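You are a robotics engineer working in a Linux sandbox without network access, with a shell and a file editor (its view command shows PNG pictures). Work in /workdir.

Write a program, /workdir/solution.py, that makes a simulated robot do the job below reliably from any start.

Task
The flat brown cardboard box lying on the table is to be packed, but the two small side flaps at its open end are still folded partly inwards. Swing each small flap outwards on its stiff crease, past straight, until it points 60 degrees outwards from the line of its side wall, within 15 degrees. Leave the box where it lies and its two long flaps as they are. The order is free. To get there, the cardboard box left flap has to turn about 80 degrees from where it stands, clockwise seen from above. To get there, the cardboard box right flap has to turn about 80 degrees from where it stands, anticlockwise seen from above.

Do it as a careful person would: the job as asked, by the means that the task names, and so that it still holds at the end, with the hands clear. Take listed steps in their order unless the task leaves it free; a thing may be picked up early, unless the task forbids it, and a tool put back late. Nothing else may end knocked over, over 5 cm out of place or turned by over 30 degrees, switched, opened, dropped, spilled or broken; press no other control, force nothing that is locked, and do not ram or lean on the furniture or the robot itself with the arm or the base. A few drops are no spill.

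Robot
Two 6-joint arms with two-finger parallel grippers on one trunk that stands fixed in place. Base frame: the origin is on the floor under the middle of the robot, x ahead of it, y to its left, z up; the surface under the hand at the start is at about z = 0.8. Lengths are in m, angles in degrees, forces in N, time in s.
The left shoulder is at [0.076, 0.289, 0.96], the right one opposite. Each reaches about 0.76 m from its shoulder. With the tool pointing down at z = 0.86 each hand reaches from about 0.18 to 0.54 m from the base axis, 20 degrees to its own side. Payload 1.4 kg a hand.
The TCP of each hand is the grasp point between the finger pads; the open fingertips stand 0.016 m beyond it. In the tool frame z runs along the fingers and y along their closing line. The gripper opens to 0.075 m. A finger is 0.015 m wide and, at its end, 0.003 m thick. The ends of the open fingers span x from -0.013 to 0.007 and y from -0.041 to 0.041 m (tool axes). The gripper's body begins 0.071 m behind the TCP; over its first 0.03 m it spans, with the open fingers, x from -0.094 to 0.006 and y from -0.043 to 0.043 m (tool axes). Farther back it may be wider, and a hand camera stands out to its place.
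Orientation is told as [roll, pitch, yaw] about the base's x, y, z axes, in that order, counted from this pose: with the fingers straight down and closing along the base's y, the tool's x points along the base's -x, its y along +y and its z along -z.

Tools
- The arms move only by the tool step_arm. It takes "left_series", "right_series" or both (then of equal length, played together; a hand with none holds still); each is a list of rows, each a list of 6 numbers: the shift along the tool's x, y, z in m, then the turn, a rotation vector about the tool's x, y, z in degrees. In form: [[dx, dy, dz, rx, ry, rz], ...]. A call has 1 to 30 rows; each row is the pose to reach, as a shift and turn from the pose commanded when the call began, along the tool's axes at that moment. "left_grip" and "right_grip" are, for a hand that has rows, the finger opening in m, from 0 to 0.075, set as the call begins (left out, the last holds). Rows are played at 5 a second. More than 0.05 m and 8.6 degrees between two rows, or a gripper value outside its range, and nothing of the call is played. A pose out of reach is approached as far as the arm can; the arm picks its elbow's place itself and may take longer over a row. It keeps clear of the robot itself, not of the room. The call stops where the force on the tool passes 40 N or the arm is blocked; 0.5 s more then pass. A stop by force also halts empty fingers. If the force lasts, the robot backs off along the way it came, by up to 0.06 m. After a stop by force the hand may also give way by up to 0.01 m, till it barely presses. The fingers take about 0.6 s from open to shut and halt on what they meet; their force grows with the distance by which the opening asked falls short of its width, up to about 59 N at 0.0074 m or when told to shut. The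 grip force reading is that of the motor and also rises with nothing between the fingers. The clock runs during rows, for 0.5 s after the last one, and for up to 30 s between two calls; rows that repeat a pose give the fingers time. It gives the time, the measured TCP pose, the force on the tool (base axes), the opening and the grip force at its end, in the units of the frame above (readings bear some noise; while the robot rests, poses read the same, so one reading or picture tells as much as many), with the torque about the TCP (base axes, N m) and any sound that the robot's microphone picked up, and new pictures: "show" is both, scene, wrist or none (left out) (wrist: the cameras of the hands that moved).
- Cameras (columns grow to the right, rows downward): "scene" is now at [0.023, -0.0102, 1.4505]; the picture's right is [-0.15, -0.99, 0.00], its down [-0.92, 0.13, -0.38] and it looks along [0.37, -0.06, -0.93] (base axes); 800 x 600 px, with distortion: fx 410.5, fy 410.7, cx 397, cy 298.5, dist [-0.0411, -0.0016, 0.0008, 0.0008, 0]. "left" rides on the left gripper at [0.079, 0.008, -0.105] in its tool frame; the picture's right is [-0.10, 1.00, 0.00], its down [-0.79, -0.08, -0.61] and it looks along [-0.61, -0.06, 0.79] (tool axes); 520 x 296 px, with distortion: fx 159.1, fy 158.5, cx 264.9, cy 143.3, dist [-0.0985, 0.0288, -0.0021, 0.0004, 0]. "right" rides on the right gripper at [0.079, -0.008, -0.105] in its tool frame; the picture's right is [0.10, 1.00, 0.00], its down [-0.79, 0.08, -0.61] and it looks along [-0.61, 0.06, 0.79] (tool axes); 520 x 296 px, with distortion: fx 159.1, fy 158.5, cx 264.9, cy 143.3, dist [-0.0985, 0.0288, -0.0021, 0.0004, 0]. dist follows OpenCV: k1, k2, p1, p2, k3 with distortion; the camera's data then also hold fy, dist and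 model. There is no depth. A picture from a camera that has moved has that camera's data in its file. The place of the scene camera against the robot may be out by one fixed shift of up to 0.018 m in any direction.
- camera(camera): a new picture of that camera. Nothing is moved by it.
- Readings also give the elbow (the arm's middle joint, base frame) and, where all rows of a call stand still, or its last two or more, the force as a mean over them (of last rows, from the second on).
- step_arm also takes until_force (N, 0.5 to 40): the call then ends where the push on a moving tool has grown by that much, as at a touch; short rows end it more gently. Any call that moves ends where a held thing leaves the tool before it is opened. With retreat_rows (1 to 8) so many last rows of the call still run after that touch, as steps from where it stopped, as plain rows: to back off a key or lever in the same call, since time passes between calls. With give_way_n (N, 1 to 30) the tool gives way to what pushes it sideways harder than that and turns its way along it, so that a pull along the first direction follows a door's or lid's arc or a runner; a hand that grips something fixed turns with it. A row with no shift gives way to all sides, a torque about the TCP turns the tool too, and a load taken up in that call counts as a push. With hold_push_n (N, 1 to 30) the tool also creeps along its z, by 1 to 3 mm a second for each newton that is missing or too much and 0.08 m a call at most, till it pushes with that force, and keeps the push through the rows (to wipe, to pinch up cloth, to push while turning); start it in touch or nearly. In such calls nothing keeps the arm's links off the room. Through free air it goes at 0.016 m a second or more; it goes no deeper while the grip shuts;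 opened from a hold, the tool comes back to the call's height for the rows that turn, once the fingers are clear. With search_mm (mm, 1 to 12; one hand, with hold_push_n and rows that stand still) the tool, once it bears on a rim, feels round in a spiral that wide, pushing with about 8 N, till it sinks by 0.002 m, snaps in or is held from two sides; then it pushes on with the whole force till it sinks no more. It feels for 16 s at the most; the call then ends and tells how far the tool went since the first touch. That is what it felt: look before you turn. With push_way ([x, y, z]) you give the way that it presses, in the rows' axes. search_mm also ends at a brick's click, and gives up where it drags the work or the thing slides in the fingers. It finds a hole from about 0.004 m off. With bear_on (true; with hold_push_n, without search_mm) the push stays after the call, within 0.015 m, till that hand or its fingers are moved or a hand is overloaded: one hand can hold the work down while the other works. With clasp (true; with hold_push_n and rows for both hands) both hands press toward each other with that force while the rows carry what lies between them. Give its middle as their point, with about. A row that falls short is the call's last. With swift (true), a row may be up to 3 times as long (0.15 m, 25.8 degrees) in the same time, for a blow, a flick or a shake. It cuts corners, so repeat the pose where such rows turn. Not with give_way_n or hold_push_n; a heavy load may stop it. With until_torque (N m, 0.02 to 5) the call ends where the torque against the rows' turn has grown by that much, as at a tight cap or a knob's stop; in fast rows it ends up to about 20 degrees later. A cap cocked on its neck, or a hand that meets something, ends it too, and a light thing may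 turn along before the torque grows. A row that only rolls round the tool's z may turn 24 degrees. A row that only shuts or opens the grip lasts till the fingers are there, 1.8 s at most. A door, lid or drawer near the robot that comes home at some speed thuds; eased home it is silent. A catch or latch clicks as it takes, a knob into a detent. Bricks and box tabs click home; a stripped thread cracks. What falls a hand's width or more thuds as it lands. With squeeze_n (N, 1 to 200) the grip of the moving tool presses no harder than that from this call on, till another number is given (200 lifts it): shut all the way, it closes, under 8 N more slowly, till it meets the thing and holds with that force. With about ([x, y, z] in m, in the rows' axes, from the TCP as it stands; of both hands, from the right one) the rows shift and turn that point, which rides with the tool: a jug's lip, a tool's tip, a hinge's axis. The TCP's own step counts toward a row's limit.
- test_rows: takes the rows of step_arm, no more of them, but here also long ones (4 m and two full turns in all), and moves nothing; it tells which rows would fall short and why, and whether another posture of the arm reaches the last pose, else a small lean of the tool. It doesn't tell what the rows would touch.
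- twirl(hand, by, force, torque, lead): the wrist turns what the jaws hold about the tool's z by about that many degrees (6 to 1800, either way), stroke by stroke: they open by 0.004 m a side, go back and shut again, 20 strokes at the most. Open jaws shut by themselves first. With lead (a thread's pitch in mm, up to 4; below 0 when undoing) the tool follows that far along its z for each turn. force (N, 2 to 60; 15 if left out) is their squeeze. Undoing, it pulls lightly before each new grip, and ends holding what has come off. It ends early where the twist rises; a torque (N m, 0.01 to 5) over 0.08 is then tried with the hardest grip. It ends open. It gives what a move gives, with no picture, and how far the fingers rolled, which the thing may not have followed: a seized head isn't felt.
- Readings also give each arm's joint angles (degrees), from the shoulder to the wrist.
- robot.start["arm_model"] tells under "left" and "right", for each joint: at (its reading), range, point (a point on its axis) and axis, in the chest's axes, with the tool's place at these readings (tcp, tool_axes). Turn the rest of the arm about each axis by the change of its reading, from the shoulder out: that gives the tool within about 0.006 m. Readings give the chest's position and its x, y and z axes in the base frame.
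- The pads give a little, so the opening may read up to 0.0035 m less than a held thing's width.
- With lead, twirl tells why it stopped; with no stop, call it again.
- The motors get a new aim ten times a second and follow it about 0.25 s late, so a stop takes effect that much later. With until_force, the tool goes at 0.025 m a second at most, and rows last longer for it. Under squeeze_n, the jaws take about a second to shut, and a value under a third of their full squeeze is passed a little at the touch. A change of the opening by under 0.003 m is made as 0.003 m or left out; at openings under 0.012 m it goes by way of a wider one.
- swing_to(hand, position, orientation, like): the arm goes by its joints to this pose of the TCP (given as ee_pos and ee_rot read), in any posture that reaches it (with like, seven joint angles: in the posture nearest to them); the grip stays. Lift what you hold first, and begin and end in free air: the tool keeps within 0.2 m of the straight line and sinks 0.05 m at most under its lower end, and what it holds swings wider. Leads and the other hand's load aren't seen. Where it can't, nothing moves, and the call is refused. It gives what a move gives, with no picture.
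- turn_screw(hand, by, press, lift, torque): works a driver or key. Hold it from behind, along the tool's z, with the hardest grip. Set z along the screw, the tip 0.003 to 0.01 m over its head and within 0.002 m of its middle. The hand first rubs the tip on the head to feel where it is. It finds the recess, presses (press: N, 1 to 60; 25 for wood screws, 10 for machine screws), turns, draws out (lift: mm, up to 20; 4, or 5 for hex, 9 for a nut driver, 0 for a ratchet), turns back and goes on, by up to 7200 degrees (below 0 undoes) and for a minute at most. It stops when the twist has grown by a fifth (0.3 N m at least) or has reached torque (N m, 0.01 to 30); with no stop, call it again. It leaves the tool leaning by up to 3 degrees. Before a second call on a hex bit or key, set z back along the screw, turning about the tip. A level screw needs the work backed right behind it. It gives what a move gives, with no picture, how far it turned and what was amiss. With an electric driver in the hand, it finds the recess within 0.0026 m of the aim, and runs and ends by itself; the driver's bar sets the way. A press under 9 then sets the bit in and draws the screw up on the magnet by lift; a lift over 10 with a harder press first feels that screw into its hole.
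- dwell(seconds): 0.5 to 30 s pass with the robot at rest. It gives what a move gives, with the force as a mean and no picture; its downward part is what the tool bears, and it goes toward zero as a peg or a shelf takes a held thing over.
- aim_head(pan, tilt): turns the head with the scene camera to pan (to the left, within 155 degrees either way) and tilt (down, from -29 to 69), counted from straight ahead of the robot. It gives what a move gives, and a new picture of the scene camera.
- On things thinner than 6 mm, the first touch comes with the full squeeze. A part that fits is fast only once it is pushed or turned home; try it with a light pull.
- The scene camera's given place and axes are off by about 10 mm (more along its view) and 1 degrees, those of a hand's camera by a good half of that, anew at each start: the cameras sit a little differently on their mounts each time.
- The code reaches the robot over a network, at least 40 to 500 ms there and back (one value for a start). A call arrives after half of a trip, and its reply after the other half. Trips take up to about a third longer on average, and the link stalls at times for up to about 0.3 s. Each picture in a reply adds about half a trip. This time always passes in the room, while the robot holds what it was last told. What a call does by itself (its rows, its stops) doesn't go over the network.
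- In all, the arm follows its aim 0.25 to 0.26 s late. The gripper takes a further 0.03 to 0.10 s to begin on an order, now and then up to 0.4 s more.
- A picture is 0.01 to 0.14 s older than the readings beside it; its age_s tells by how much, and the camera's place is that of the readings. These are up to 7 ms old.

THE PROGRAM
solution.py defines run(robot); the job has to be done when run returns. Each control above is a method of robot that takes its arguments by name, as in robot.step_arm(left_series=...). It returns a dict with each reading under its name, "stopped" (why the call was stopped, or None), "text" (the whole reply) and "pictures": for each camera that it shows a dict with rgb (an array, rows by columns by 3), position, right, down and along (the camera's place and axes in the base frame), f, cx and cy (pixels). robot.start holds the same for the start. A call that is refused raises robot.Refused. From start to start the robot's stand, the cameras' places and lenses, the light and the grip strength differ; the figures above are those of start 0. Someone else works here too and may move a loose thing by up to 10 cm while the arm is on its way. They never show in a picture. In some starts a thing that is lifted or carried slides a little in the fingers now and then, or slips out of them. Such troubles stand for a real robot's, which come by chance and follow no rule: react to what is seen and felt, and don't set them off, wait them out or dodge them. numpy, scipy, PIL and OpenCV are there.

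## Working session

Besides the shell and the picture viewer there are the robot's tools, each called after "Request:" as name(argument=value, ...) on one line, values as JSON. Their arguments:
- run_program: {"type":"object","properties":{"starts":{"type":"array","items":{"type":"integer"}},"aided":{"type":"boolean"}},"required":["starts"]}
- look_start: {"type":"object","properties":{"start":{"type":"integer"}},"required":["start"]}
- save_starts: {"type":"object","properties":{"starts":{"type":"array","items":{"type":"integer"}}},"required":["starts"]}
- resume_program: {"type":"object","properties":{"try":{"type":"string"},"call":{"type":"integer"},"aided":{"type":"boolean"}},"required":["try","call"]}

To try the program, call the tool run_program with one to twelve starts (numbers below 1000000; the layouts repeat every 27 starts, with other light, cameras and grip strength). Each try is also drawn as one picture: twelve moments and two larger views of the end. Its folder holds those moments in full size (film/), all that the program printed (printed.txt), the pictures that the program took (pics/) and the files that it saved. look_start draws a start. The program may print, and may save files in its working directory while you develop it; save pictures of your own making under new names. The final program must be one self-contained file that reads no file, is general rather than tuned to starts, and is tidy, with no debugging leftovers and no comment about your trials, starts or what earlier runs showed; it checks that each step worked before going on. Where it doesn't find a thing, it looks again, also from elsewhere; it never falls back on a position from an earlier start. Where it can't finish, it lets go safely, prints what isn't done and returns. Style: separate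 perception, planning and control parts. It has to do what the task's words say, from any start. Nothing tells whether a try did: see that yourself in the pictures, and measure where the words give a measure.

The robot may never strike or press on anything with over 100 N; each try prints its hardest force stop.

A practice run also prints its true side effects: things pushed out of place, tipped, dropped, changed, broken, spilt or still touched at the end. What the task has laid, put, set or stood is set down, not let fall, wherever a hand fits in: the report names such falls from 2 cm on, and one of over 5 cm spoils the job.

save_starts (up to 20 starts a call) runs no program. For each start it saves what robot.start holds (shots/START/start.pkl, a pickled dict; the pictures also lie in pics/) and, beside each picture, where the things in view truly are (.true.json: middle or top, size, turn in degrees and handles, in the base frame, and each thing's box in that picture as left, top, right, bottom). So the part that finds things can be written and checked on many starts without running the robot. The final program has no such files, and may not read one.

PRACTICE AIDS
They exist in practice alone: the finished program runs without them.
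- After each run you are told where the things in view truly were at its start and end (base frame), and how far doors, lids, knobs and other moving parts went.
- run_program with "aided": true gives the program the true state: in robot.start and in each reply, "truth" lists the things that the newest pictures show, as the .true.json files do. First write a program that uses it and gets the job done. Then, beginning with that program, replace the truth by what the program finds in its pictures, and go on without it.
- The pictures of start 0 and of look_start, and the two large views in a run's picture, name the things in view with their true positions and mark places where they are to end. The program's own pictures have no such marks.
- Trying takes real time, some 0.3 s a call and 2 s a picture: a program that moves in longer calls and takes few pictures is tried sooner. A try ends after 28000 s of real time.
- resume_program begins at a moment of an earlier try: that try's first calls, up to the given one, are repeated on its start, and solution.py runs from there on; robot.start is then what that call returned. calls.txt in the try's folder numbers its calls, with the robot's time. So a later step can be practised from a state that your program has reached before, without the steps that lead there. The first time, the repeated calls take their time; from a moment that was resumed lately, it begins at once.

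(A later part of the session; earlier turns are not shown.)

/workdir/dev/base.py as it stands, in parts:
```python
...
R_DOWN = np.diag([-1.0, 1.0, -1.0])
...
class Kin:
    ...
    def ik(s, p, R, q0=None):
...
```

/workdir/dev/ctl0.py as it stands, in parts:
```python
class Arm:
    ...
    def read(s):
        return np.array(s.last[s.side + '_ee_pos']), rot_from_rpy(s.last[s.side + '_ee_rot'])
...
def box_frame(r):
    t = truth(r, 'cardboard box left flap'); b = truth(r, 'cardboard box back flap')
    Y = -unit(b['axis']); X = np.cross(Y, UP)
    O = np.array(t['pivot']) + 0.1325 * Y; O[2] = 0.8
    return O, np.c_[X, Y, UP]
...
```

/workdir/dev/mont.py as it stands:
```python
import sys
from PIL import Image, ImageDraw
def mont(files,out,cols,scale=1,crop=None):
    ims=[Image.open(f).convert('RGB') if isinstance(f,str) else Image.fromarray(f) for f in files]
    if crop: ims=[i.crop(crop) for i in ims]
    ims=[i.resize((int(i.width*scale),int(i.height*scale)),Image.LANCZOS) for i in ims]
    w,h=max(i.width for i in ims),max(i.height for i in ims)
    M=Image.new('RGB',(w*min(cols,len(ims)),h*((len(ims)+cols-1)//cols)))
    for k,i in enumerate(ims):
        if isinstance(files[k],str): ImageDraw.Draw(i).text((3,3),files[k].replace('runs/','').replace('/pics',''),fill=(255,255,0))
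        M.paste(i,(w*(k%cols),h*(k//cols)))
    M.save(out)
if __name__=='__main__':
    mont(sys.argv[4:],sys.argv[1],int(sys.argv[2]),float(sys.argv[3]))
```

View /tmp/a.png

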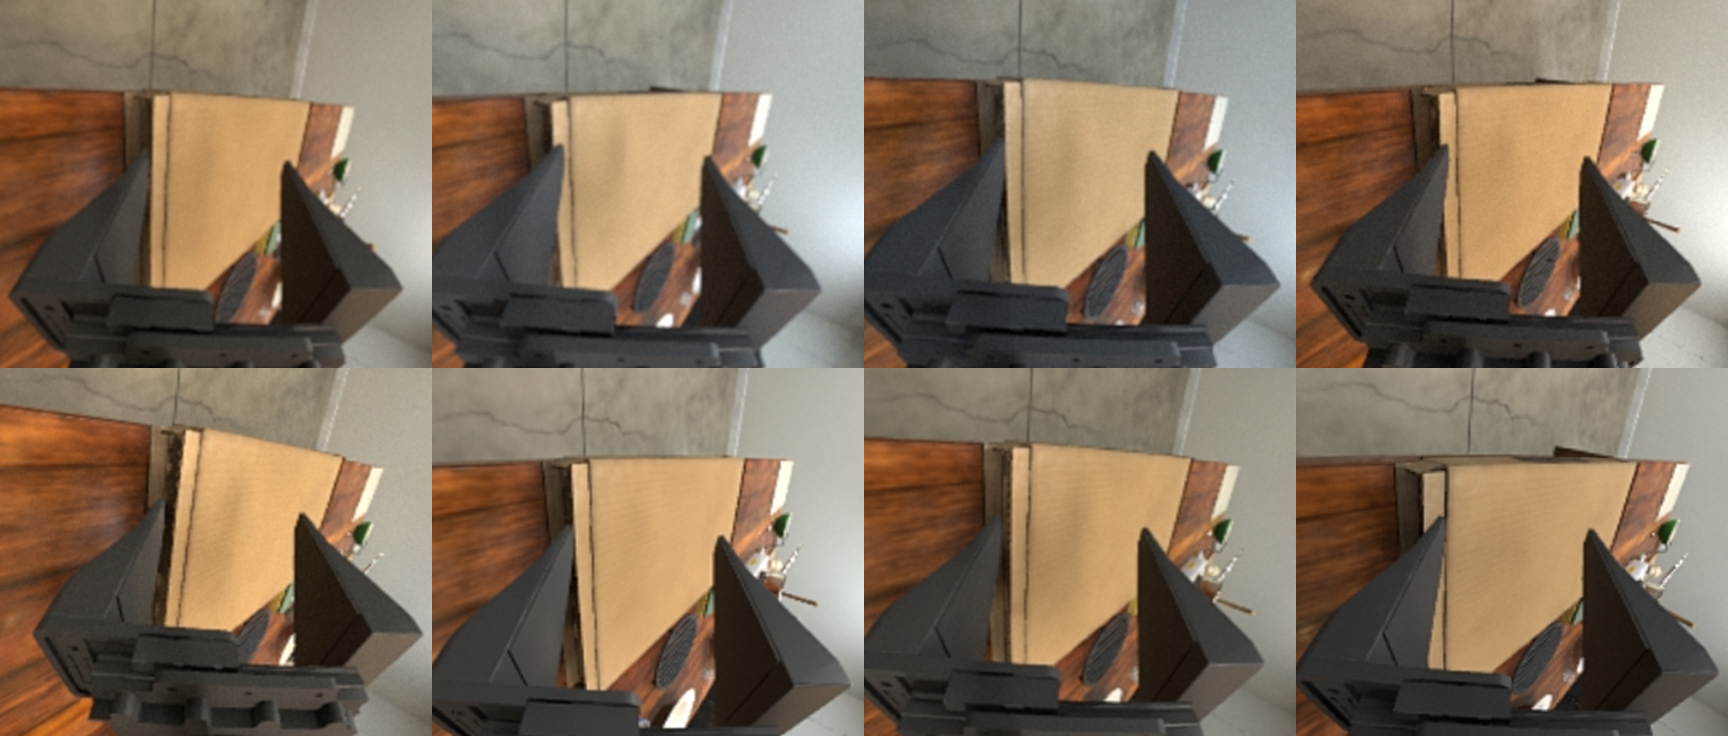

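```bash
cd /workdir/dev; head -c 700 ../runs/006_start8/printed.txt; echo; python3 -c "
exec(open('base.py').read())
np.set_printoptions(precision=3,suppress=True,linewidth=200)
s=pickle.load(open('../shots/8/start.pkl','rb'))
K=Kin(s,'right')
for p in ([.22,-.38,1.05],[.22,-.38,1.02],[.257,-.09,1.05],[.28,-.12,1.05],[.28,-.12,1.0],[.25,-.38,1.0]): print(p,K.ik(np.array(p),R_DOWN))
log=pickle.load(open('../runs/006_start8/log.pkl','rb'))
print(log[1][1]['right_joint angles'],log[2][1]['text'][:300])
"; head -8 ../runs/006_start8/calls.txt
```

```text
-1 V1 tip [28.7 -0.9 94.7] {'le': -20.0, 'ba': 4.0, 'fr': -0.9, '': -45.0} [0.602, 0.164, 0.819]
-1 V2 tip [ 3.2  1.6 55.6] {'le': -20.2, 'ba': -28.4, 'fr': -0.8, '': -46.0} [0.612, 0.174, 0.819]
-1 V3 tip [ 8.3 -8.1 21.5] {'le': -21.2, 'ba': -28.0, 'fr': -0.8, '': -46.0} [0.628, 0.193, 0.819]
STOP stopped in row 3 (right hand): the force on the tool passed its limit at 40 N (the readings are from after the stop); the commanded pose is now the measured one
STOP stopped in row 2 (right hand): the force on the tool passed its limit at 40 N (the readings are from after the stop); the commanded pose is now the measured one
-1 V4 tip [-3.6  4.4 28.1] {'le': -21.2, 'ba': -28.0, 'fr': -0.8, '': -46
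[0.22, -0.38, 1.05] (array([-21.257, -11.833, 101.152,  88.   ,  90.241, -21.22 ]), np.float64(0.014334876616119515))
[0.22, -0.38, 1.02] (array([-21.422, -10.847, 105.25 ,  85.6  ,  89.998, -21.418]), np.float64(9.589377314245895e-10))
[0.257, -0.09, 1.05] (array([40.891,  9.272, 79.97 , 88.   , 89.682, 40.97 ]), np.float64(0.012426052448329235))
[0.28, -0.12, 1.05] (array([34.131,  9.236, 79.996, 88.   , 89.723, 34.199]), np.float64(0.012521915248880373))
[0.28, -0.12, 1.0] (array([34.276, 10.5  , 88.55 , 80.952, 89.998, 34.28 ]), np.float64(2.028221350961412e-14))
[0.25, -0.38, 1.0] (array([-18.883,  -5.274, 105.076,  80.201,  89.998, -18.879]), np.float64(6.589389638269371e-10))
[-3.9, -11.8, 0.0, 103.6, 87.7, 89.5, -3.9] t: 15.3
left_ee_pos: [0.2191, 0.42, 1.0198]
left_ee_rot: [0.1, -0.1, 0.1]
left_ft_force: [-1.8, -1.1, -0.9]
left_ft_torque: [0.05, 0.02, 0.04]
left_finger_gap: 0.0749
left_grasp_force: 0.1
left_joint angles: [-30.6, -7.4, 0.0, 102.4, 84.9, 90.0, -30.5]
left_elbow: [0.048, 0.293, 1.2221]
right_ee_pos
1 1.0 s step_arm
2 3.9 s step_arm
3 5.1 s step_arm
4 7.5 s step_arm
5 8.8 s aim_head
6 11.6 s step_arm
7 14.4 s step_arm
8 15.3 s step_arm
```

View /workdir/runs/006_start8/film.png

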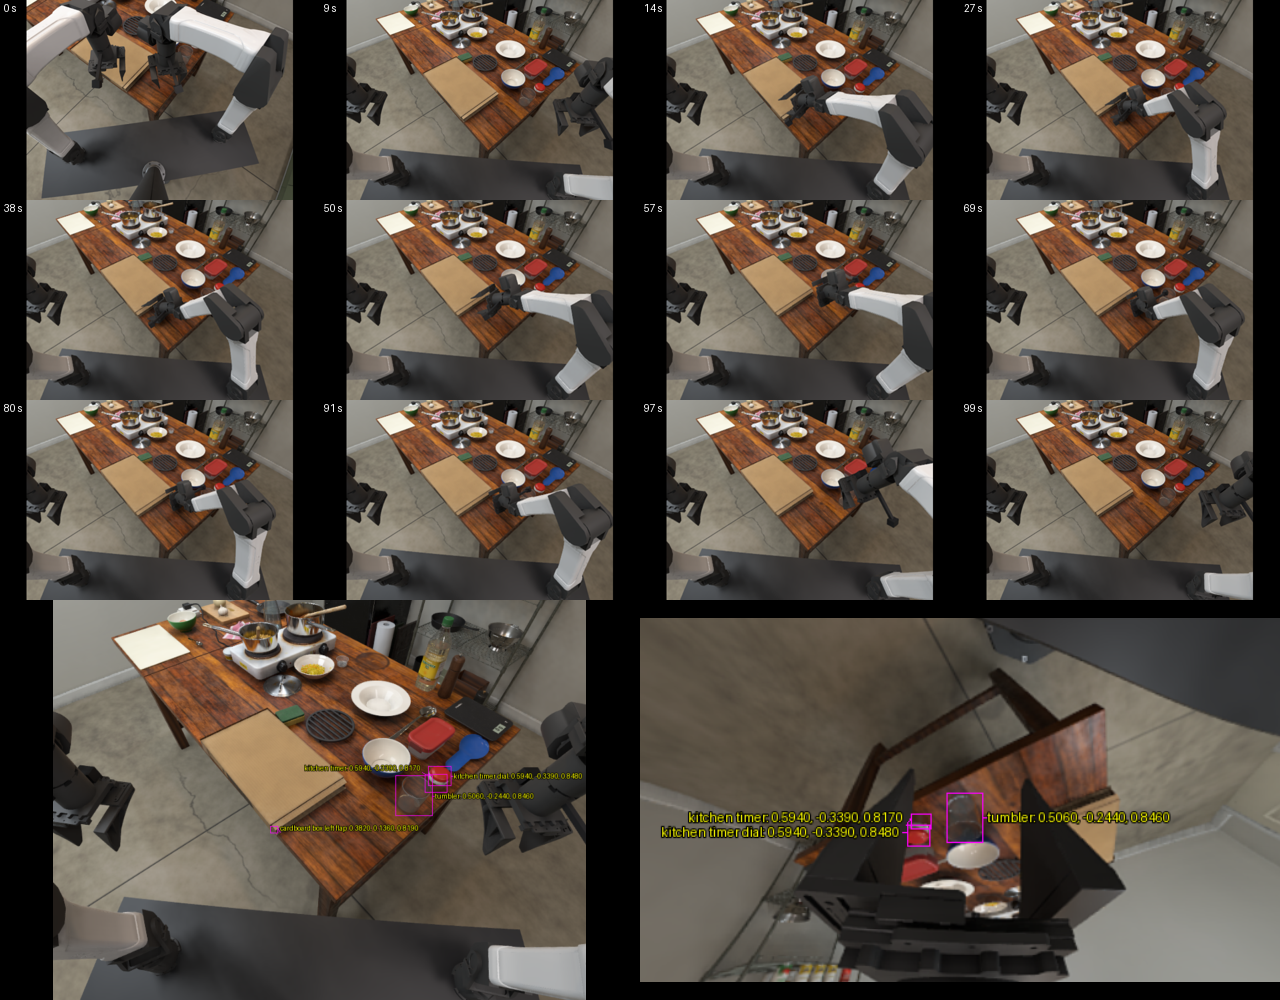

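```bash
cd /workdir/dev && cat > cam0.py <<'EOF'
class View:
    """One picture with its lens and its read place."""
    def __init__(self, picture):
        self.rgb = np.asarray(picture['rgb'], np.float32)
        self.position = np.asarray(picture['position'], float)
        axes = np.c_[picture['right'], picture['down'], picture['along']]
        self.axes = Rot.from_matrix(axes).as_matrix()
        self.focal = np.array([picture['f'], picture.get('fy', picture['f'])], float)
        self.centre = np.array([picture['cx'], picture['cy']], float)
        self.dist = np.asarray(picture.get('dist', np.zeros(5)), float)
    def pixels(self, points):
        xy = points[..., :2] / np.maximum(points[..., 2:], 1e-3)
        xy = xy / np.maximum(1.0, np.linalg.norm(xy, axis=-1, keepdims=True) / 2.4)
        x, y = xy[..., 0], xy[..., 1]
        k1, k2, p1, p2, k3 = self.dist
        r2 = x * x + y * y
        gain = 1 + r2 * (k1 + r2 * (k2 + r2 * k3))
        bent = np.stack([x * gain + 2 * p1 * x * y + p2 * (r2 + 2 * x * x), y * gain + p1 * (r2 + 2 * y * y) + 2 * p2 * x * y], -1)
        return bent * self.focal + self.centre
    def project(self, world):
        return self.pixels((np.asarray(world) - self.position) @ self.axes)
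def sample(image, px, fill=0):
    px = np.asarray(px, np.float32)
    flat = px.reshape(-1, px.shape[-2], 2)
    out = cv2.remap(image, flat, None, cv2.INTER_LINEAR, borderMode=cv2.BORDER_CONSTANT, borderValue=fill)
    return out.reshape(px.shape[:-1] + image.shape[2:])
EOF
cat > t3.py <<'EOF'
exec(open('base.py').read()); exec(open('ctl0.py').read()); exec(open('cam0.py').read())
from mont import mont
ims=[]
for n in range(1,9):
    log=pickle.load(open(f'../runs/006_start{n}/log.pkl','rb'))
    O,B=box_frame(log[0][1]); V=View(log[1][1]['pictures']['scene'])
    u,v=np.meshgrid(np.arange(-.48,.07,.00125),np.arange(-.2,.2,.00125),indexing='ij')
    P=O+np.stack([u,v,0*u+.038],-1)@B.T
    im=sample(V.rgb,V.project(P)).astype(np.uint8)
    for uu in (0,-.417): cv2.line(im,(0,int((uu+.48)/.00125)),(320,int((uu+.48)/.00125)),(0,255,0),1)
    for vv in (-.134,.134): cv2.line(im,(int((vv+.2)/.00125),0),(int((vv+.2)/.00125),440),(0,255,0),1)
    ims.append(im)
mont(ims,'/tmp/a.png',4,1.25)
log=pickle.load(open(f'../runs/006_start4/log.pkl','rb'))
mont([log[i][1]['pictures']['right']['rgb'] for i in (3,7,12,17)],'/tmp/b.png',2,4.5,(170,50,370,180))
EOF
python3 t3.py
```

```text
(no output)
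```

View /tmp/a.png

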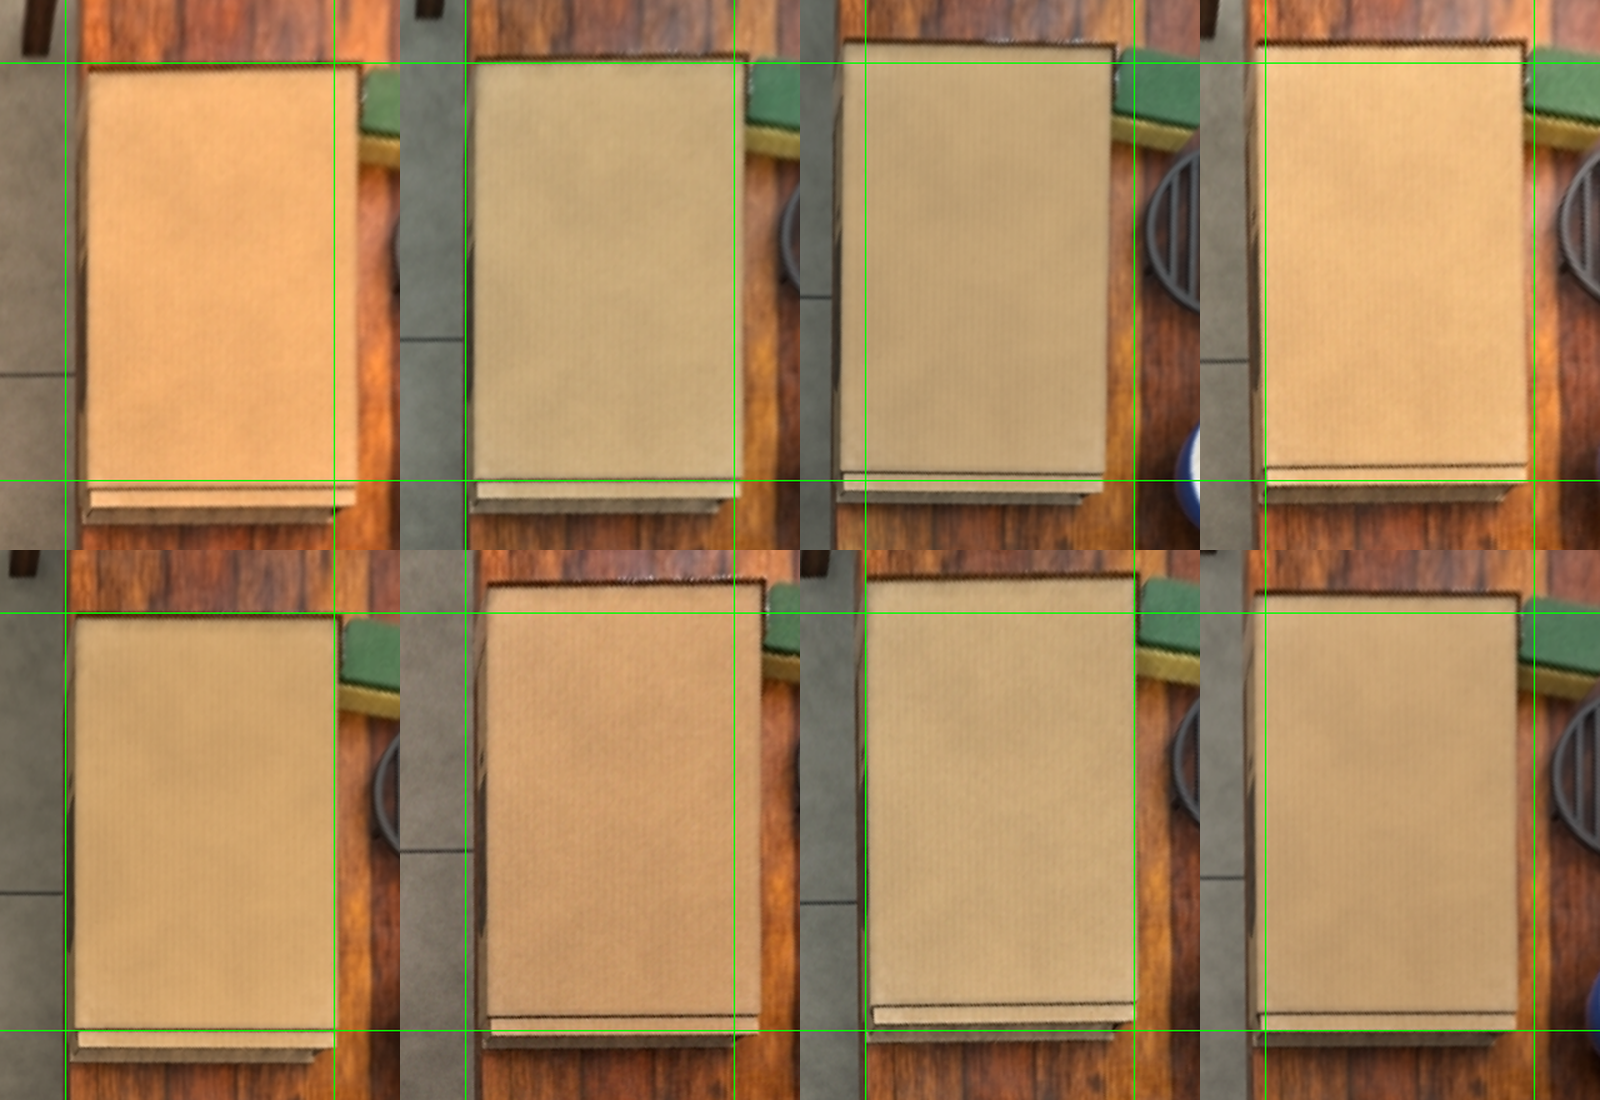

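View /tmp/b.png

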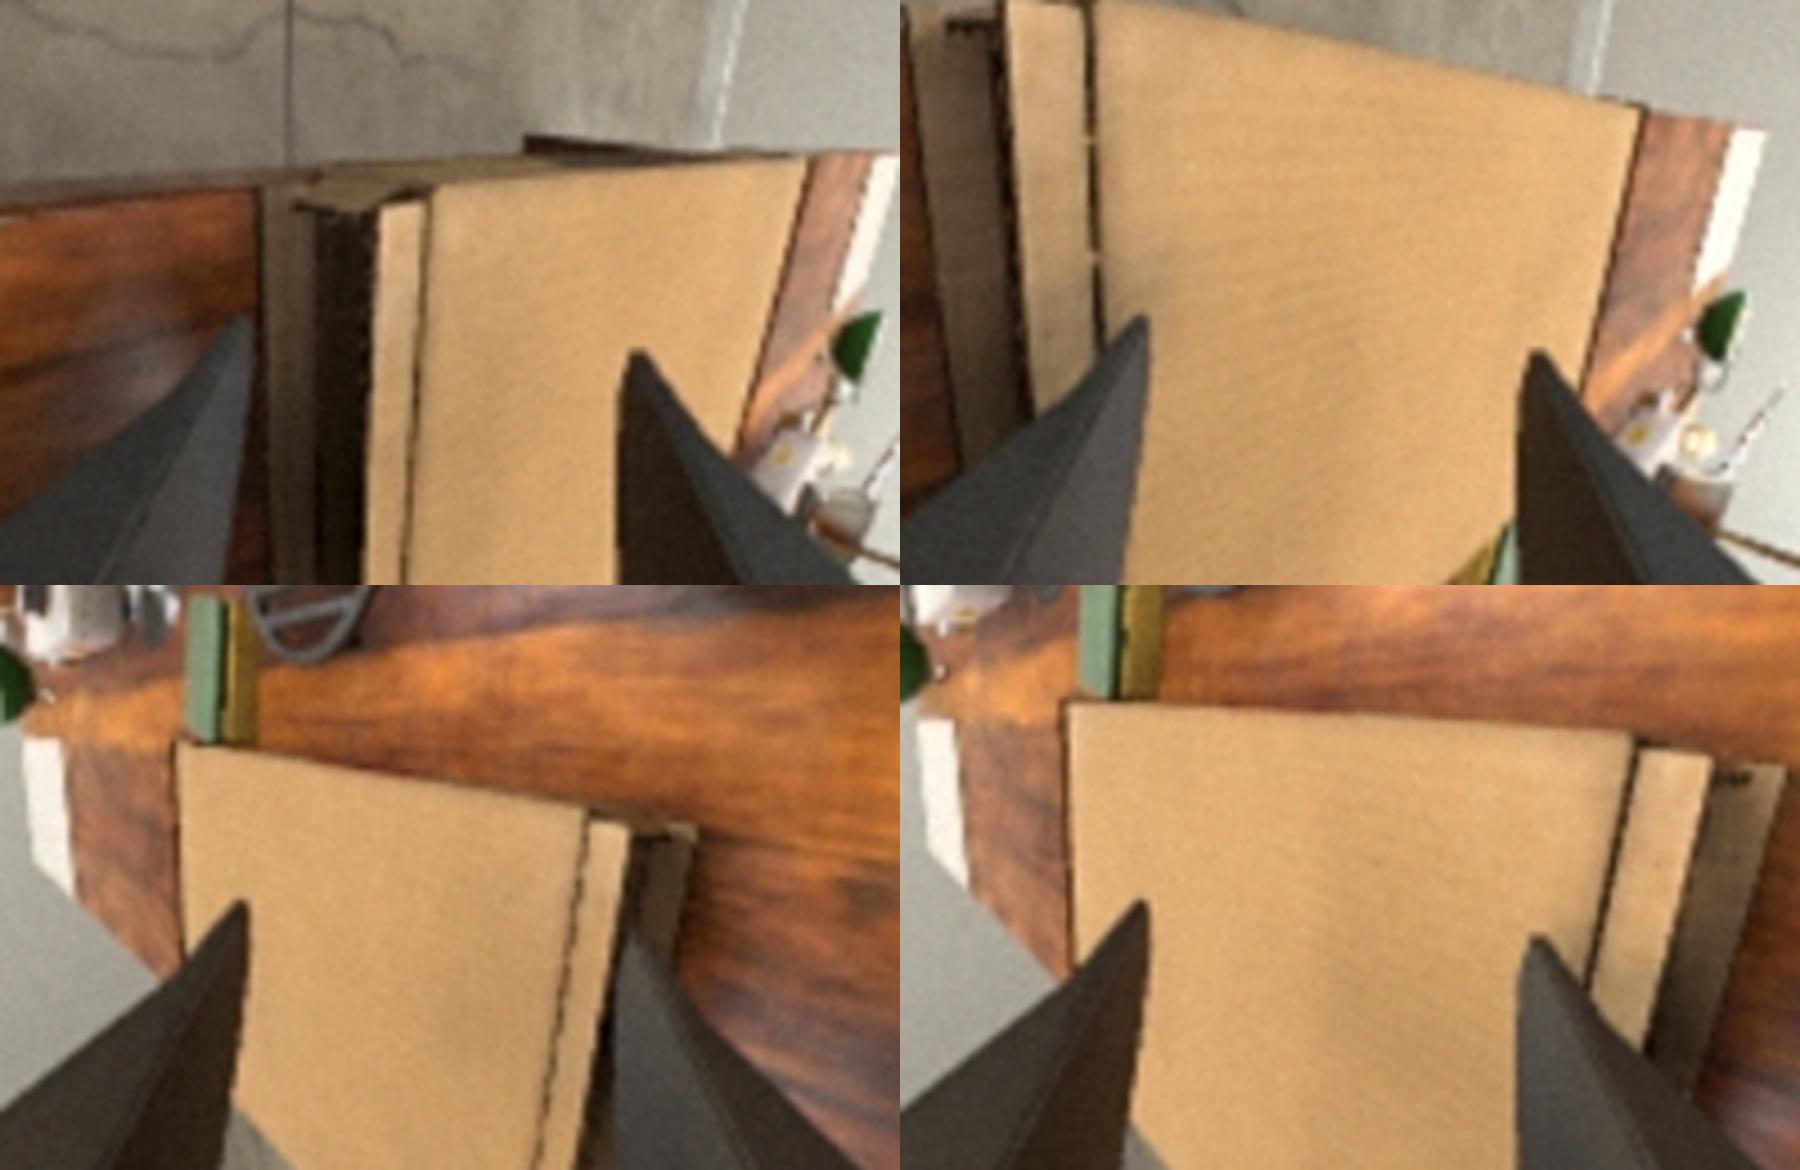

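```bash
cd /workdir/dev && cat > p_head.py <<'EOF'
"""Swing the two small side flaps of a flat cardboard box outwards.

The head camera finds the box. The right hand then rolls on its side, slips its
lower finger under the upper long flap and sweeps each small flap outwards. The
hand camera guides the finger and measures the flap's angle afterwards.

Box frame: the origin is on the table, midway between the small flaps' creases;
x points out of the open end, z up. side is +1 or -1, the sign of a flap's y.
"""
from collections import namedtuple

import cv2
import numpy as np
from scipy.ndimage import gaussian_filter1d
from scipy.optimize import least_squares
from scipy.spatial.transform import Rotation

# Sizes in metres, angles in degrees.
TABLE_Z = 0.8
BOX_LENGTH, BOX_HALF_WIDTH, BOX_HEIGHT = 0.417, 0.134, 0.038
CREASE_X = 0.002                        # dark line between the top and its long flap
LIP_X, LIP_Z = 0.022, 0.039             # free edge of the upper long flap
HINGE_Y = 0.1325                        # creases of the small flaps
FLAP_LENGTH, FLAP_THICKNESS = 0.018, 0.003
FLAP_BOTTOM, FLAP_TOP = 0.004, 0.034

OPENING = 0.075
FINGERTIP = np.array([0.005, 0.0385, 0.016])    # camera-side corner of the +y finger

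UP = np.array([0.0, 0.0, 1.0])
TOOL_DOWN = np.diag([-1.0, 1.0, -1.0])


class Trouble(Exception):
    """A step did not work."""


# --------------------------------------------------------------------------
# Geometry
# --------------------------------------------------------------------------

class Pose:
    """A rigid placement: axes as the columns of rot, origin at pos."""

    def __init__(self, rot, pos):
        self.rot, self.pos = np.asarray(rot, float), np.asarray(pos, float)

    def __matmul__(self, other):
        return Pose(self.rot @ other.rot, self.apply(other.pos))

    def apply(self, points):
        return np.asarray(points) @ self.rot.T + self.pos

    def inverse(self):
        return Pose(self.rot.T, -self.pos @ self.rot)

    def shifted(self, by):
        return Pose(self.rot, self.pos + by)


def turn(axis, degrees):
    axis = np.asarray(axis, float)
    return Rotation.from_rotvec(axis / np.linalg.norm(axis) * degrees, degrees=True).as_matrix()


def turn_vector(rot):
    return Rotation.from_matrix(rot).as_rotvec(degrees=True)


def between(start, end, count):
    """count points spread evenly over a segment, without its ends."""
    return np.linspace(start, end, 2 * count + 1)[1::2]


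def tool_pose(reply, hand):
    rot = Rotation.from_euler("xyz", reply[hand + "_ee_rot"], degrees=True).as_matrix()
    return Pose(rot @ TOOL_DOWN, reply[hand + "_ee_pos"])


def fingertip(side):
    """Tip, in the tool frame, of the finger that is the lower one at this side's flap."""
    return FINGERTIP * [1, side, 1]


EOF
cat > p_see.py <<'EOF'
# --------------------------------------------------------------------------
# Perception
# --------------------------------------------------------------------------

class View:
    """One picture with its lens and its place in the base frame."""

    def __init__(self, picture):
        self.rgb = np.asarray(picture["rgb"], np.float32)
        axes = np.column_stack([picture["right"], picture["down"], picture["along"]])
        self.pose = Pose(Rotation.from_matrix(axes).as_matrix(), picture["position"])
        self.focal = np.array([picture["f"], picture.get("fy", picture["f"])], float)
        self.centre = np.array([picture["cx"], picture["cy"]], float)
        self.lens = np.asarray(picture.get("dist", np.zeros(5)), float)
        self.usable = np.ones(self.rgb.shape[:2], np.float32)

    def project(self, points):
        local = self.pose.inverse().apply(points)
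        flat = local[..., :2] / np.maximum(local[..., 2:], 1e-3)
        flat /= np.maximum(1.0, np.linalg.norm(flat, axis=-1, keepdims=True) / 2.4)
        x, y = flat[..., 0], flat[..., 1]
        k1, k2, p1, p2, k3 = self.lens
        r2 = x * x + y * y
        gain = 1 + r2 * (k1 + r2 * (k2 + r2 * k3))
        bent = np.stack([x * gain + 2 * p1 * x * y + p2 * (r2 + 2 * x * x),
                         y * gain + p1 * (r2 + 2 * y * y) + 2 * p2 * x * y], axis=-1)
        return bent * self.focal + self.centre

    def hide(self, hull_points, margin):
        """Mark what a convex body covers in the picture as unusable."""
        hull = cv2.convexHull(np.round(self.project(hull_points)).astype(np.int32))
        cv2.fillConvexPoly(self.usable, hull, 0.0)
        cv2.polylines(self.usable, [hull], True, 0.0, 2 * margin)


def sample(image, pixels):
    """The image's values at an array of pixel places; zero outside."""
    pixels = np.asarray(pixels, np.float32)
    values = cv2.remap(image, pixels.reshape(-1, pixels.shape[-2], 2), None, cv2.INTER_LINEAR)
    return values.reshape(pixels.shape[:-1] + image.shape[2:])


def shades(rgb):
    """Log brightness, redness and yellowness."""
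    red, green, blue = np.moveaxis(np.log(np.asarray(rgb, np.float32) + 6), -1, 0)
    return np.stack([green, red - green, green - blue], axis=-1)


def likeness(rgb, colour, spread=(0.35, 0.09, 0.14)):
    """1 where the picture has this colour, falling to 0 away from it."""
    away = (shades(rgb) - shades(colour)) / np.float32(spread)
    return np.exp(-0.5 * np.sum(away ** 2, axis=-1) ** 2)


def is_brown(colour):
    brightness, redness, yellowness = shades(colour)
    return brightness > 4.2 and 0.03 < redness < 0.5 and 0.15 < yellowness < 0.7


def top_colour(view, box):
    """Colour of the box's top where it is expected, or None if that isn't brown."""
    grid = np.stack(np.meshgrid(np.linspace(-0.3, -0.04, 14), np.linspace(-0.1, 0.1, 14),
                                [BOX_HEIGHT]), axis=-1).reshape(-1, 3)
    pixels = view.project(box.apply(grid))
    colours = sample(view.rgb, pixels)[sample(view.usable, pixels) > 0.99]
    if len(colours) < 15:
        return None
    colour = np.median(colours, axis=0)
    return colour if is_brown(colour) else None


def box_edges():
    """Points along the edges of the box's top: name, place, direction, outward direction."""
    half, top = BOX_HALF_WIDTH, BOX_HEIGHT
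    lines = [("lip", [LIP_X, -0.125, LIP_Z], [LIP_X, 0.125, LIP_Z], [1, 0, 0], 40),
             ("crease", [CREASE_X, -0.125, top], [CREASE_X, 0.125, top], [1, 0, 0], 40),
             ("end", [-BOX_LENGTH, -0.125, top], [-BOX_LENGTH, 0.125, top], [-1, 0, 0], 20)]
    for side, name in ((-1, "left"), (1, "right")):
        y = side * half
        lines += [(name, [-0.005, y, top], [-0.12, y, top], [0, side, 0], 18),
                  (name, [-0.12, y, top], [0.01 - BOX_LENGTH, y, top], [0, side, 0], 22)]
    names = np.concatenate([[line[0]] * line[4] for line in lines])
    places = np.concatenate([between(line[1], line[2], line[4]) for line in lines])
    outward = np.concatenate([[line[3]] * line[4] for line in lines]).astype(float)
    return names, places, np.cross(UP, outward), outward


def edge_frames(view, places, along, outward):
    """Pixel place, unit tangent and outward unit normal of edge points in a picture."""
    pixels = view.project(places)
    tangent = view.project(places + 1e-3 * along) - pixels
    tangent /= np.maximum(np.linalg.norm(tangent, axis=-1, keepdims=True), 1e-9)
    normal = tangent[..., ::-1] * [1, -1]
    facing = np.sum(normal * (view.project(places + 1e-3 * outward) - pixels), axis=-1)
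    return pixels, tangent, normal * np.where(facing < 0, -1, 1)[..., None]


def search_edges(view, box, card, reach):
    """Look across each edge of the top, within reach pixels, for where it really runs."""
    names, places, along, outward = box_edges()
    pixels, tangent, normal = edge_frames(view, box.apply(places), along @ box.rot.T,
                                          outward @ box.rot.T)
    offsets = np.arange(-reach - 4, reach + 4.1, 0.5)
    lines = pixels[:, None] + offsets[:, None] * normal[:, None]
    rgb = np.mean([sample(view.rgb, lines + k * tangent[:, None]) for k in (-1, 0, 1)], axis=0)
    on_card = sample(card, lines)
    inside, outside = np.roll(on_card, 6, axis=1), np.roll(on_card, -6, axis=1)
    rim = np.linalg.norm(gaussian_filter1d(rgb, 1.2, axis=1, order=1), axis=-1)
    dark_line = gaussian_filter1d(rgb.sum(axis=-1), 2.0, axis=1, order=2)
    crease = (names == "crease")[:, None]
    response = np.where(crease, dark_line, rim)
    score = response * inside * np.where(crease, outside, 1 - outside)
    score *= np.exp(-0.5 * (offsets / reach) ** 2) * (np.abs(offsets) <= reach)
    peak = (response >= np.roll(response, 1, axis=1)) & (response >= np.roll(response, -1, axis=1))
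    score *= peak
    best, rows = np.clip(np.argmax(score, axis=1), 1, len(offsets) - 2), np.arange(len(names))
    before, at, after = (response[rows, best + k] for k in (-1, 0, 1))
    shift = offsets[best] + 0.25 * (before - after) / np.minimum(before - 2 * at + after, -1e-6)
    found = pixels + shift[:, None] * normal
    good = (score[rows, best] > 1.0) & (sample(view.usable, found) > 0.99)
    good &= sample(view.usable, found + 3 * normal) > 0.99
    if reach > 4:
        good &= names != "crease"
    expected = sample(view.usable, pixels) > 0.99
    return names, places, normal, found, good, expected


Fit = namedtuple("Fit", "box scatter share edges")


def fit_box(view, guess, reaches, slack, tilt_slack):
    """Fit the box's edges to a picture, all six degrees of freedom.

    The fit starts from guess and is held to it within slack (m) and tilt_slack.
    Returns None where the picture doesn't show the box there.
    """
    colour = top_colour(view, guess)
    if colour is None:
        return None
    card = likeness(cv2.GaussianBlur(view.rgb, (0, 0), 0.7), colour)
    card = cv2.morphologyEx(card, cv2.MORPH_CLOSE, np.ones((7, 7), np.uint8))
    pivot = guess.inverse().apply(view.pose.pos)

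    def moved(change):
        rot = Rotation.from_rotvec(change[3:] * tilt_slack, degrees=True).as_matrix()
        return guess @ Pose(rot, pivot - rot @ pivot + change[:3] * slack)

    change = np.zeros(6)
    for reach in reaches:
        names, places, normal, found, good, expected = search_edges(view, moved(change), card, reach)
        if good.sum() < 30:
            return None

        def misses(change):
            return np.sum((view.project(moved(change).apply(places)) - found) * normal, axis=1)

        def cost(change, soft=0.12 * reach):
            miss = misses(change)[good] / soft
            return np.r_[np.sign(miss) * np.sqrt(np.log1p(miss ** 2)), 1.5 * change]

        change = least_squares(cost, change, max_nfev=30).x
    miss = np.abs(misses(change))
    close = good & (miss < 1.0)
    edges = {name: int(close[names == name].sum()) for name in set(names)}
    return Fit(moved(change), float(np.median(miss[good])), close.sum() / max(expected.sum(), 1), edges)


def top_rectangles(view):
    """Yield the centre and long direction of each plain brown patch of the box's size."""
    step = 0.003
    x, y = np.meshgrid(np.arange(0.05, 1.2, step), np.arange(-0.7, 0.8, step))
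    plane = np.stack([x, y, np.full_like(x, TABLE_Z + BOX_HEIGHT)], axis=-1)
    plan = cv2.GaussianBlur(sample(view.rgb, view.project(plane)), (0, 0), 0.8)
    smooth = cv2.blur(plan, (15, 15))
    done = np.zeros(x.shape, bool)
    for row, col in np.ndindex(x.shape[0] // 20, x.shape[1] // 20):
        seed = (20 * row + 10, 20 * col + 10)
        if done[seed] or not is_brown(smooth[seed]):
            continue
        alike = (likeness(plan, smooth[seed], (0.25, 0.06, 0.09)) > 0.5).astype(np.uint8)
        alike = cv2.morphologyEx(alike, cv2.MORPH_OPEN, np.ones((9, 9), np.uint8))
        if not alike[seed]:
            continue
        labels = cv2.connectedComponents(alike)[1]
        patch = labels == labels[seed]
        centre, size, angle = cv2.minAreaRect(cv2.findNonZero(patch.astype(np.uint8)))
        width, length = sorted(np.array(size) * step)
        if (abs(width - 2 * BOX_HALF_WIDTH) < 0.03 and abs(length - BOX_LENGTH) < 0.05
                and patch.sum() > 0.75 * size[0] * size[1]):
            done |= patch
            yield plane[0, 0] + np.r_[centre, 0] * step, angle + (90 if size[0] < size[1] else 0)


def find_box(view):
    """The box in a head camera picture, or None. Its open end is the one with the crease."""
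    fits = []
    for centre, angle in top_rectangles(view):
        for yaw in (angle, angle + 180):
            rot = turn(UP, yaw)
            guess = Pose(rot, centre + rot @ [BOX_LENGTH / 2, 0, -BOX_HEIGHT])
            fit = fit_box(view, guess, (16, 8, 4, 2), 0.02, 1.5)
            if fit and fit.share > 0.55 and fit.edges["crease"] >= 20 and fit.edges["lip"] >= 15:
                fits.append(fit)
    return max(fits, key=lambda fit: fit.share).box if fits else None


EOF
cat > t4.py <<'EOF'
exec(open('p_head.py').read()); exec(open('p_see.py').read())
import pickle,glob,time
np.set_printoptions(precision=1,suppress=True,linewidth=200)
def truth(r, name):
    for t in r.get('truth', []):
        if t['name'] == name: return t
for n in range(1,9):
    log=pickle.load(open(f'../runs/006_start{n}/log.pkl','rb'))
    V=View(log[1][1]['pictures']['scene']); t=time.time()
    for centre, angle in top_rectangles(V):
        for yaw in (angle, angle + 180):
            rot = turn(UP, yaw)
            guess = Pose(rot, centre + rot @ [BOX_LENGTH / 2, 0, -BOX_HEIGHT])
            fit = fit_box(V, guess, (16, 8, 4, 2), 0.02, 1.5)
            print(n,round(yaw),fit and (round(fit.scatter,2),round(fit.share,2),list(fit.edges.items()),(fit.box.apply([0,-HINGE_Y,.019])-truth(log[0][1],'cardboard box left flap')['pivot'])*1000),round(time.time()-t,1))
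ok=[find_box(View(pickle.load(open(f'../shots/{i}/start.pkl','rb'))['pictures']['scene'])) is not None for i in range(30)]
print(np.nonzero(ok))
EOF
python3 t4.py | sed "s/np.str_//g; s/np.float64//g; s/[()']//g"
```

```text
1 45 0.06, 0.77, [lip, 40, left, 40, end, 20, crease, 0, right, 39], array[481. ,  72. ,  -2.5] 2.3
1 225 0.16, 1.0, [lip, 40, left, 40, end, 20, crease, 40, right, 40], array[ 12.7, -18.2,  -2.8] 2.6
2 45 0.08, 0.77, [lip, 40, left, 40, end, 20, crease, 0, right, 39], array[478. ,  87.9,  -2.4] 1.3
2 225 0.15, 1.0, [lip, 40, left, 40, end, 20, crease, 40, right, 40], array[ 9.9, -2.1, -3.8] 1.6
3 44 0.09, 0.77, [lip, 40, left, 39, end, 20, crease, 0, right, 40], array[458.1, 117.5,   0.6] 1.5
3 224 0.14, 0.98, [lip, 40, left, 40, end, 20, crease, 36, right, 40], array[-9.6, 27.7, -0.9] 1.6
4 46 0.08, 0.77, [lip, 40, left, 40, end, 20, crease, 0, right, 39], array[476.6, 114.9,  -7. ] 2.2
4 226 0.16, 1.0, [lip, 40, left, 40, end, 20, crease, 40, right, 40], array[10.5, 14.6, -2.9] 2.4
4 46 0.08, 0.77, [lip, 40, left, 40, end, 20, crease, 0, right, 39], array[476.5, 114.9,  -7. ] 3.2
4 226 0.16, 1.0, [lip, 40, left, 40, end, 20, crease, 40, right, 40], array[10.4, 14.6, -2.9] 3.4
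5 45 0.05, 0.78, [lip, 40, left, 40, end, 20, crease, 0, right, 40], array[482.8,  89.6, -15.5] 1.7
5 225 0.12, 0.99, [lip, 40, left, 40, end, 20, crease, 38, right, 40], array[ 15. ,  -0.8, -11.5] 2.0
6 45 0.07, 0.78, [lip, 40, left, 40, end, 20, crease, 1, right, 39], array[489.9,  89.3,  11.3] 1.2
6 225 0.12, 1.0, [lip, 40, left, 40, end, 20, crease, 40, right, 40], array[22.5, -3.7,  8.9] 1.5
7 45 0.06, 0.77, [lip, 40, left, 39, end, 20, crease, 0, right, 39], array[489.7, 115. ,   0.4] 2.2
7 225 0.12, 1.0, [lip, 40, left, 40, end, 20, crease, 40, right, 40], array[23. , 17.6, -0.8] 2.4
8 45 0.07, 0.77, [lip, 40, left, 40, end, 20, crease, 0, right, 39], array[480.8, 120.2, -14. ] 1.2
8 225 0.16, 0.99, [lip, 40, left, 39, end, 20, crease, 40, right, 40], array[ 13.9,  23.6, -12. ] 1.5
array[ 4,  7, 17, 18, 28],
```

```bash
cd /workdir/dev && cat > p_hand.py <<'EOF'
def find_fingertip(view, tool, side):
    """Pixel of an open finger's tip, which has to be seen against the cardboard; or None."""
    tip, root = view.project(tool.apply([fingertip(side), fingertip(side) + [-0.006, 0.001 * side, -0.02]]))
    ahead = (tip - root) / np.linalg.norm(tip - root)
    across = ahead[::-1] * [1, -1]
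    red = view.rgb[..., 0]

    near = np.stack(np.meshgrid(np.arange(-26, 27), np.arange(-26, 27)), axis=-1).reshape(-1, 2)
    wedge = np.outer(-np.arange(3, 16, 2), ahead)
    angles = np.radians(np.arange(-120, 121, 20))
    ring = np.concatenate([r * (np.outer(np.cos(angles), ahead) + np.outer(np.sin(angles), across))
                           for r in (3.5, 6)])
    dark = sample(red, (tip + near)[:, None] + wedge).mean(axis=1)
    around = sample(red, (tip + near)[:, None] + ring)
    best = np.argmax(around.mean(axis=1) - dark)
    finger, card = dark[best], np.median(around[best])
    if finger > 0.6 * card or np.percentile(around[best], 15) < 0.75 * card:
        return None

    a, b = np.meshgrid(np.arange(-6, 5, 0.125), np.arange(-6, 6.1, 0.125))
    close_up = tip + near[best] + a[..., None] * ahead + b[..., None] * across
    labels = cv2.connectedComponents((sample(red, close_up) < (finger + card) / 2).astype(np.uint8))[1]
    if labels[len(labels) // 2, 0] == 0:
        return None
    body = labels == labels[len(labels) // 2, 0]
    end = a[body].max()
    return tip + near[best] + end * ahead + b[body & (a > end - 2.5)].mean() * across


def find_mount_error(view, tool):
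    """How far the hand camera sits from its read place (tool axes), told by the fingertips."""
    seen = [find_fingertip(view, tool, side) for side in (-1, 1)]
    if any(pixel is None for pixel in seen):
        return None
    tips = np.array([fingertip(-1), fingertip(1)])
    fit = least_squares(lambda error: (view.project(tool.apply(tips - error)) - seen).ravel(),
                        np.zeros(3), x_scale=0.01)
    return fit.x if np.abs(fit.fun).max() < 2.5 and np.linalg.norm(fit.x) < 0.03 else None


def hand_view(reply, hand, mount_error):
    """The hand camera's picture, placed by the mount error, with the gripper masked out."""
    view, tool = View(reply["pictures"][hand]), tool_pose(reply, hand)
    view.pose = view.pose.shifted(tool.rot @ mount_error)
    finger = np.array([[0.006, 0.0375, 0.016], [0.006, 0.041, 0.016], [-0.005, 0.0375, 0.016],
                       [0.006, 0.0375, -0.06], [0.006, 0.06, -0.06], [-0.08, 0.0375, -0.06]])
    for side in (-1, 1):
        view.hide(tool.apply(finger * [1, side, 1]), 2)
    view.hide(tool.apply([[x, y, z] for x in (-0.094, 0.006) for y in (-0.06, 0.06)
                          for z in (-0.062, -0.13)]), 2)
    return view


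EOF
cat > dv.py <<'EOF'
import pickle,glob,time,sys
from mont import mont
np.set_printoptions(precision=1,suppress=True,linewidth=200)
def truth(r, name):
    for t in r.get('truth', []):
        if t['name'] == name: return t
def draw(view,box,crop=(140,20,400,230),k=3,pts=None,mask=True):
    im=cv2.resize(view.rgb.astype(np.uint8),None,fx=k,fy=k,interpolation=cv2.INTER_CUBIC)
    if mask:
        cs,_=cv2.findContours(cv2.resize((view.usable<.5).astype(np.uint8),None,fx=k,fy=k,interpolation=cv2.INTER_NEAREST),cv2.RETR_LIST,cv2.CHAIN_APPROX_NONE)
        cv2.drawContours(im,cs,-1,(0,160,255),1)
    if box is not None:
        for p in view.project(box.apply(box_edges()[1])): cv2.circle(im,tuple(np.round(((p+.5)*k-.5)*4).astype(int)),4,(0,255,0),-1,shift=2)
    for p in ([] if pts is None else pts): cv2.circle(im,tuple(np.round(((p+.5)*k-.5)*4).astype(int)),4,(255,0,255),-1,shift=2)
    return np.ascontiguousarray(im[crop[1]*k:crop[3]*k,crop[0]*k:crop[2]*k])
EOF
cat > t5.py <<'EOF'
for f in ('p_head','p_see','p_hand','dv'): exec(open(f+'.py').read())
ims=[]
for n in range(1,9):
    log=pickle.load(open(f'../runs/006_start{n}/log.pkl','rb'))
    box=find_box(View(log[1][1]['pictures']['scene']))
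    E=[]
    for tag,r in log[2:-1]:
        if tag[1]=='I2':
            e=find_mount_error(View(r['pictures']['right']),tool_pose(r,'right'))
            if e is not None: E.append(e)
    print(n,(np.array(E)*1000).round(1).tolist())
    e=np.mean(E,0); r=log[2][1]
    V=hand_view(r,'right',e)
    fit=fit_box(V,box,(36,20,10,5,3,2),.02,4)
    print('   ',fit.scatter,fit.share)
    ims.append(draw(V,fit.box,k=2,crop=(140,40,400,240),pts=V.project(tool_pose(r,'right').apply([fingertip(1),fingertip(-1)]))))
mont(ims,'/tmp/a.png',4)
EOF
python3 t5.py
```

```text
1 [[-2.2, 0.7, 2.0]]
    0.1564387701860746 0.8636363636363636
2 [[-5.6, 8.8, 5.3], [-5.4, 8.9, 4.9], [-6.6, 8.2, 5.6], [-6.8, 8.4, 5.5]]
    0.1270258960772617 0.8571428571428571
3 [[-9.2, 3.3, 6.2], [-9.2, 3.4, 6.3], [-11.2, 2.9, 5.2], [-11.1, 2.8, 5.5]]
    0.10067565663738358 0.8738738738738738
4 [[-4.5, -0.6, 1.5], [-4.7, -0.5, 1.4], [-3.8, -2.8, 1.6], [-3.7, -3.0, 1.8]]
    0.12325578960559115 0.8888888888888888
5 [[-12.7, -6.3, -1.8], [-13.0, -6.3, -1.5], [-11.1, -8.3, -2.6], [-10.8, -8.3, -3.4]]
    0.16651485507976765 0.8448275862068966
6 [[-4.1, 3.1, 13.1], [-4.1, 2.5, 13.5], [-3.4, 1.5, 13.7], [-4.6, 0.9, 14.8]]
    0.1491397581297893 0.9370629370629371
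7 []
numpy/_core/fromnumeric.py:3860: RuntimeWarning: Mean of empty slice.
  return _methods._mean(a, axis=axis, dtype=dtype,
numpy/_core/_methods.py:144: RuntimeWarning: invalid value encountered in scalar divide
  ret = ret.dtype.type(ret / rcount)
Traceback (most recent call last):
  File "/workdir/dev/t5.py", line 13, in <module>
    V=hand_view(r,'right',e)
  File "<string>", line 44, in hand_view
ValueError: matmul: Input operand 1 does not have enough dimensions (has 0, gufunc core with signature (n?,k),(k,m?)->(n?,m?) requires 1)
```

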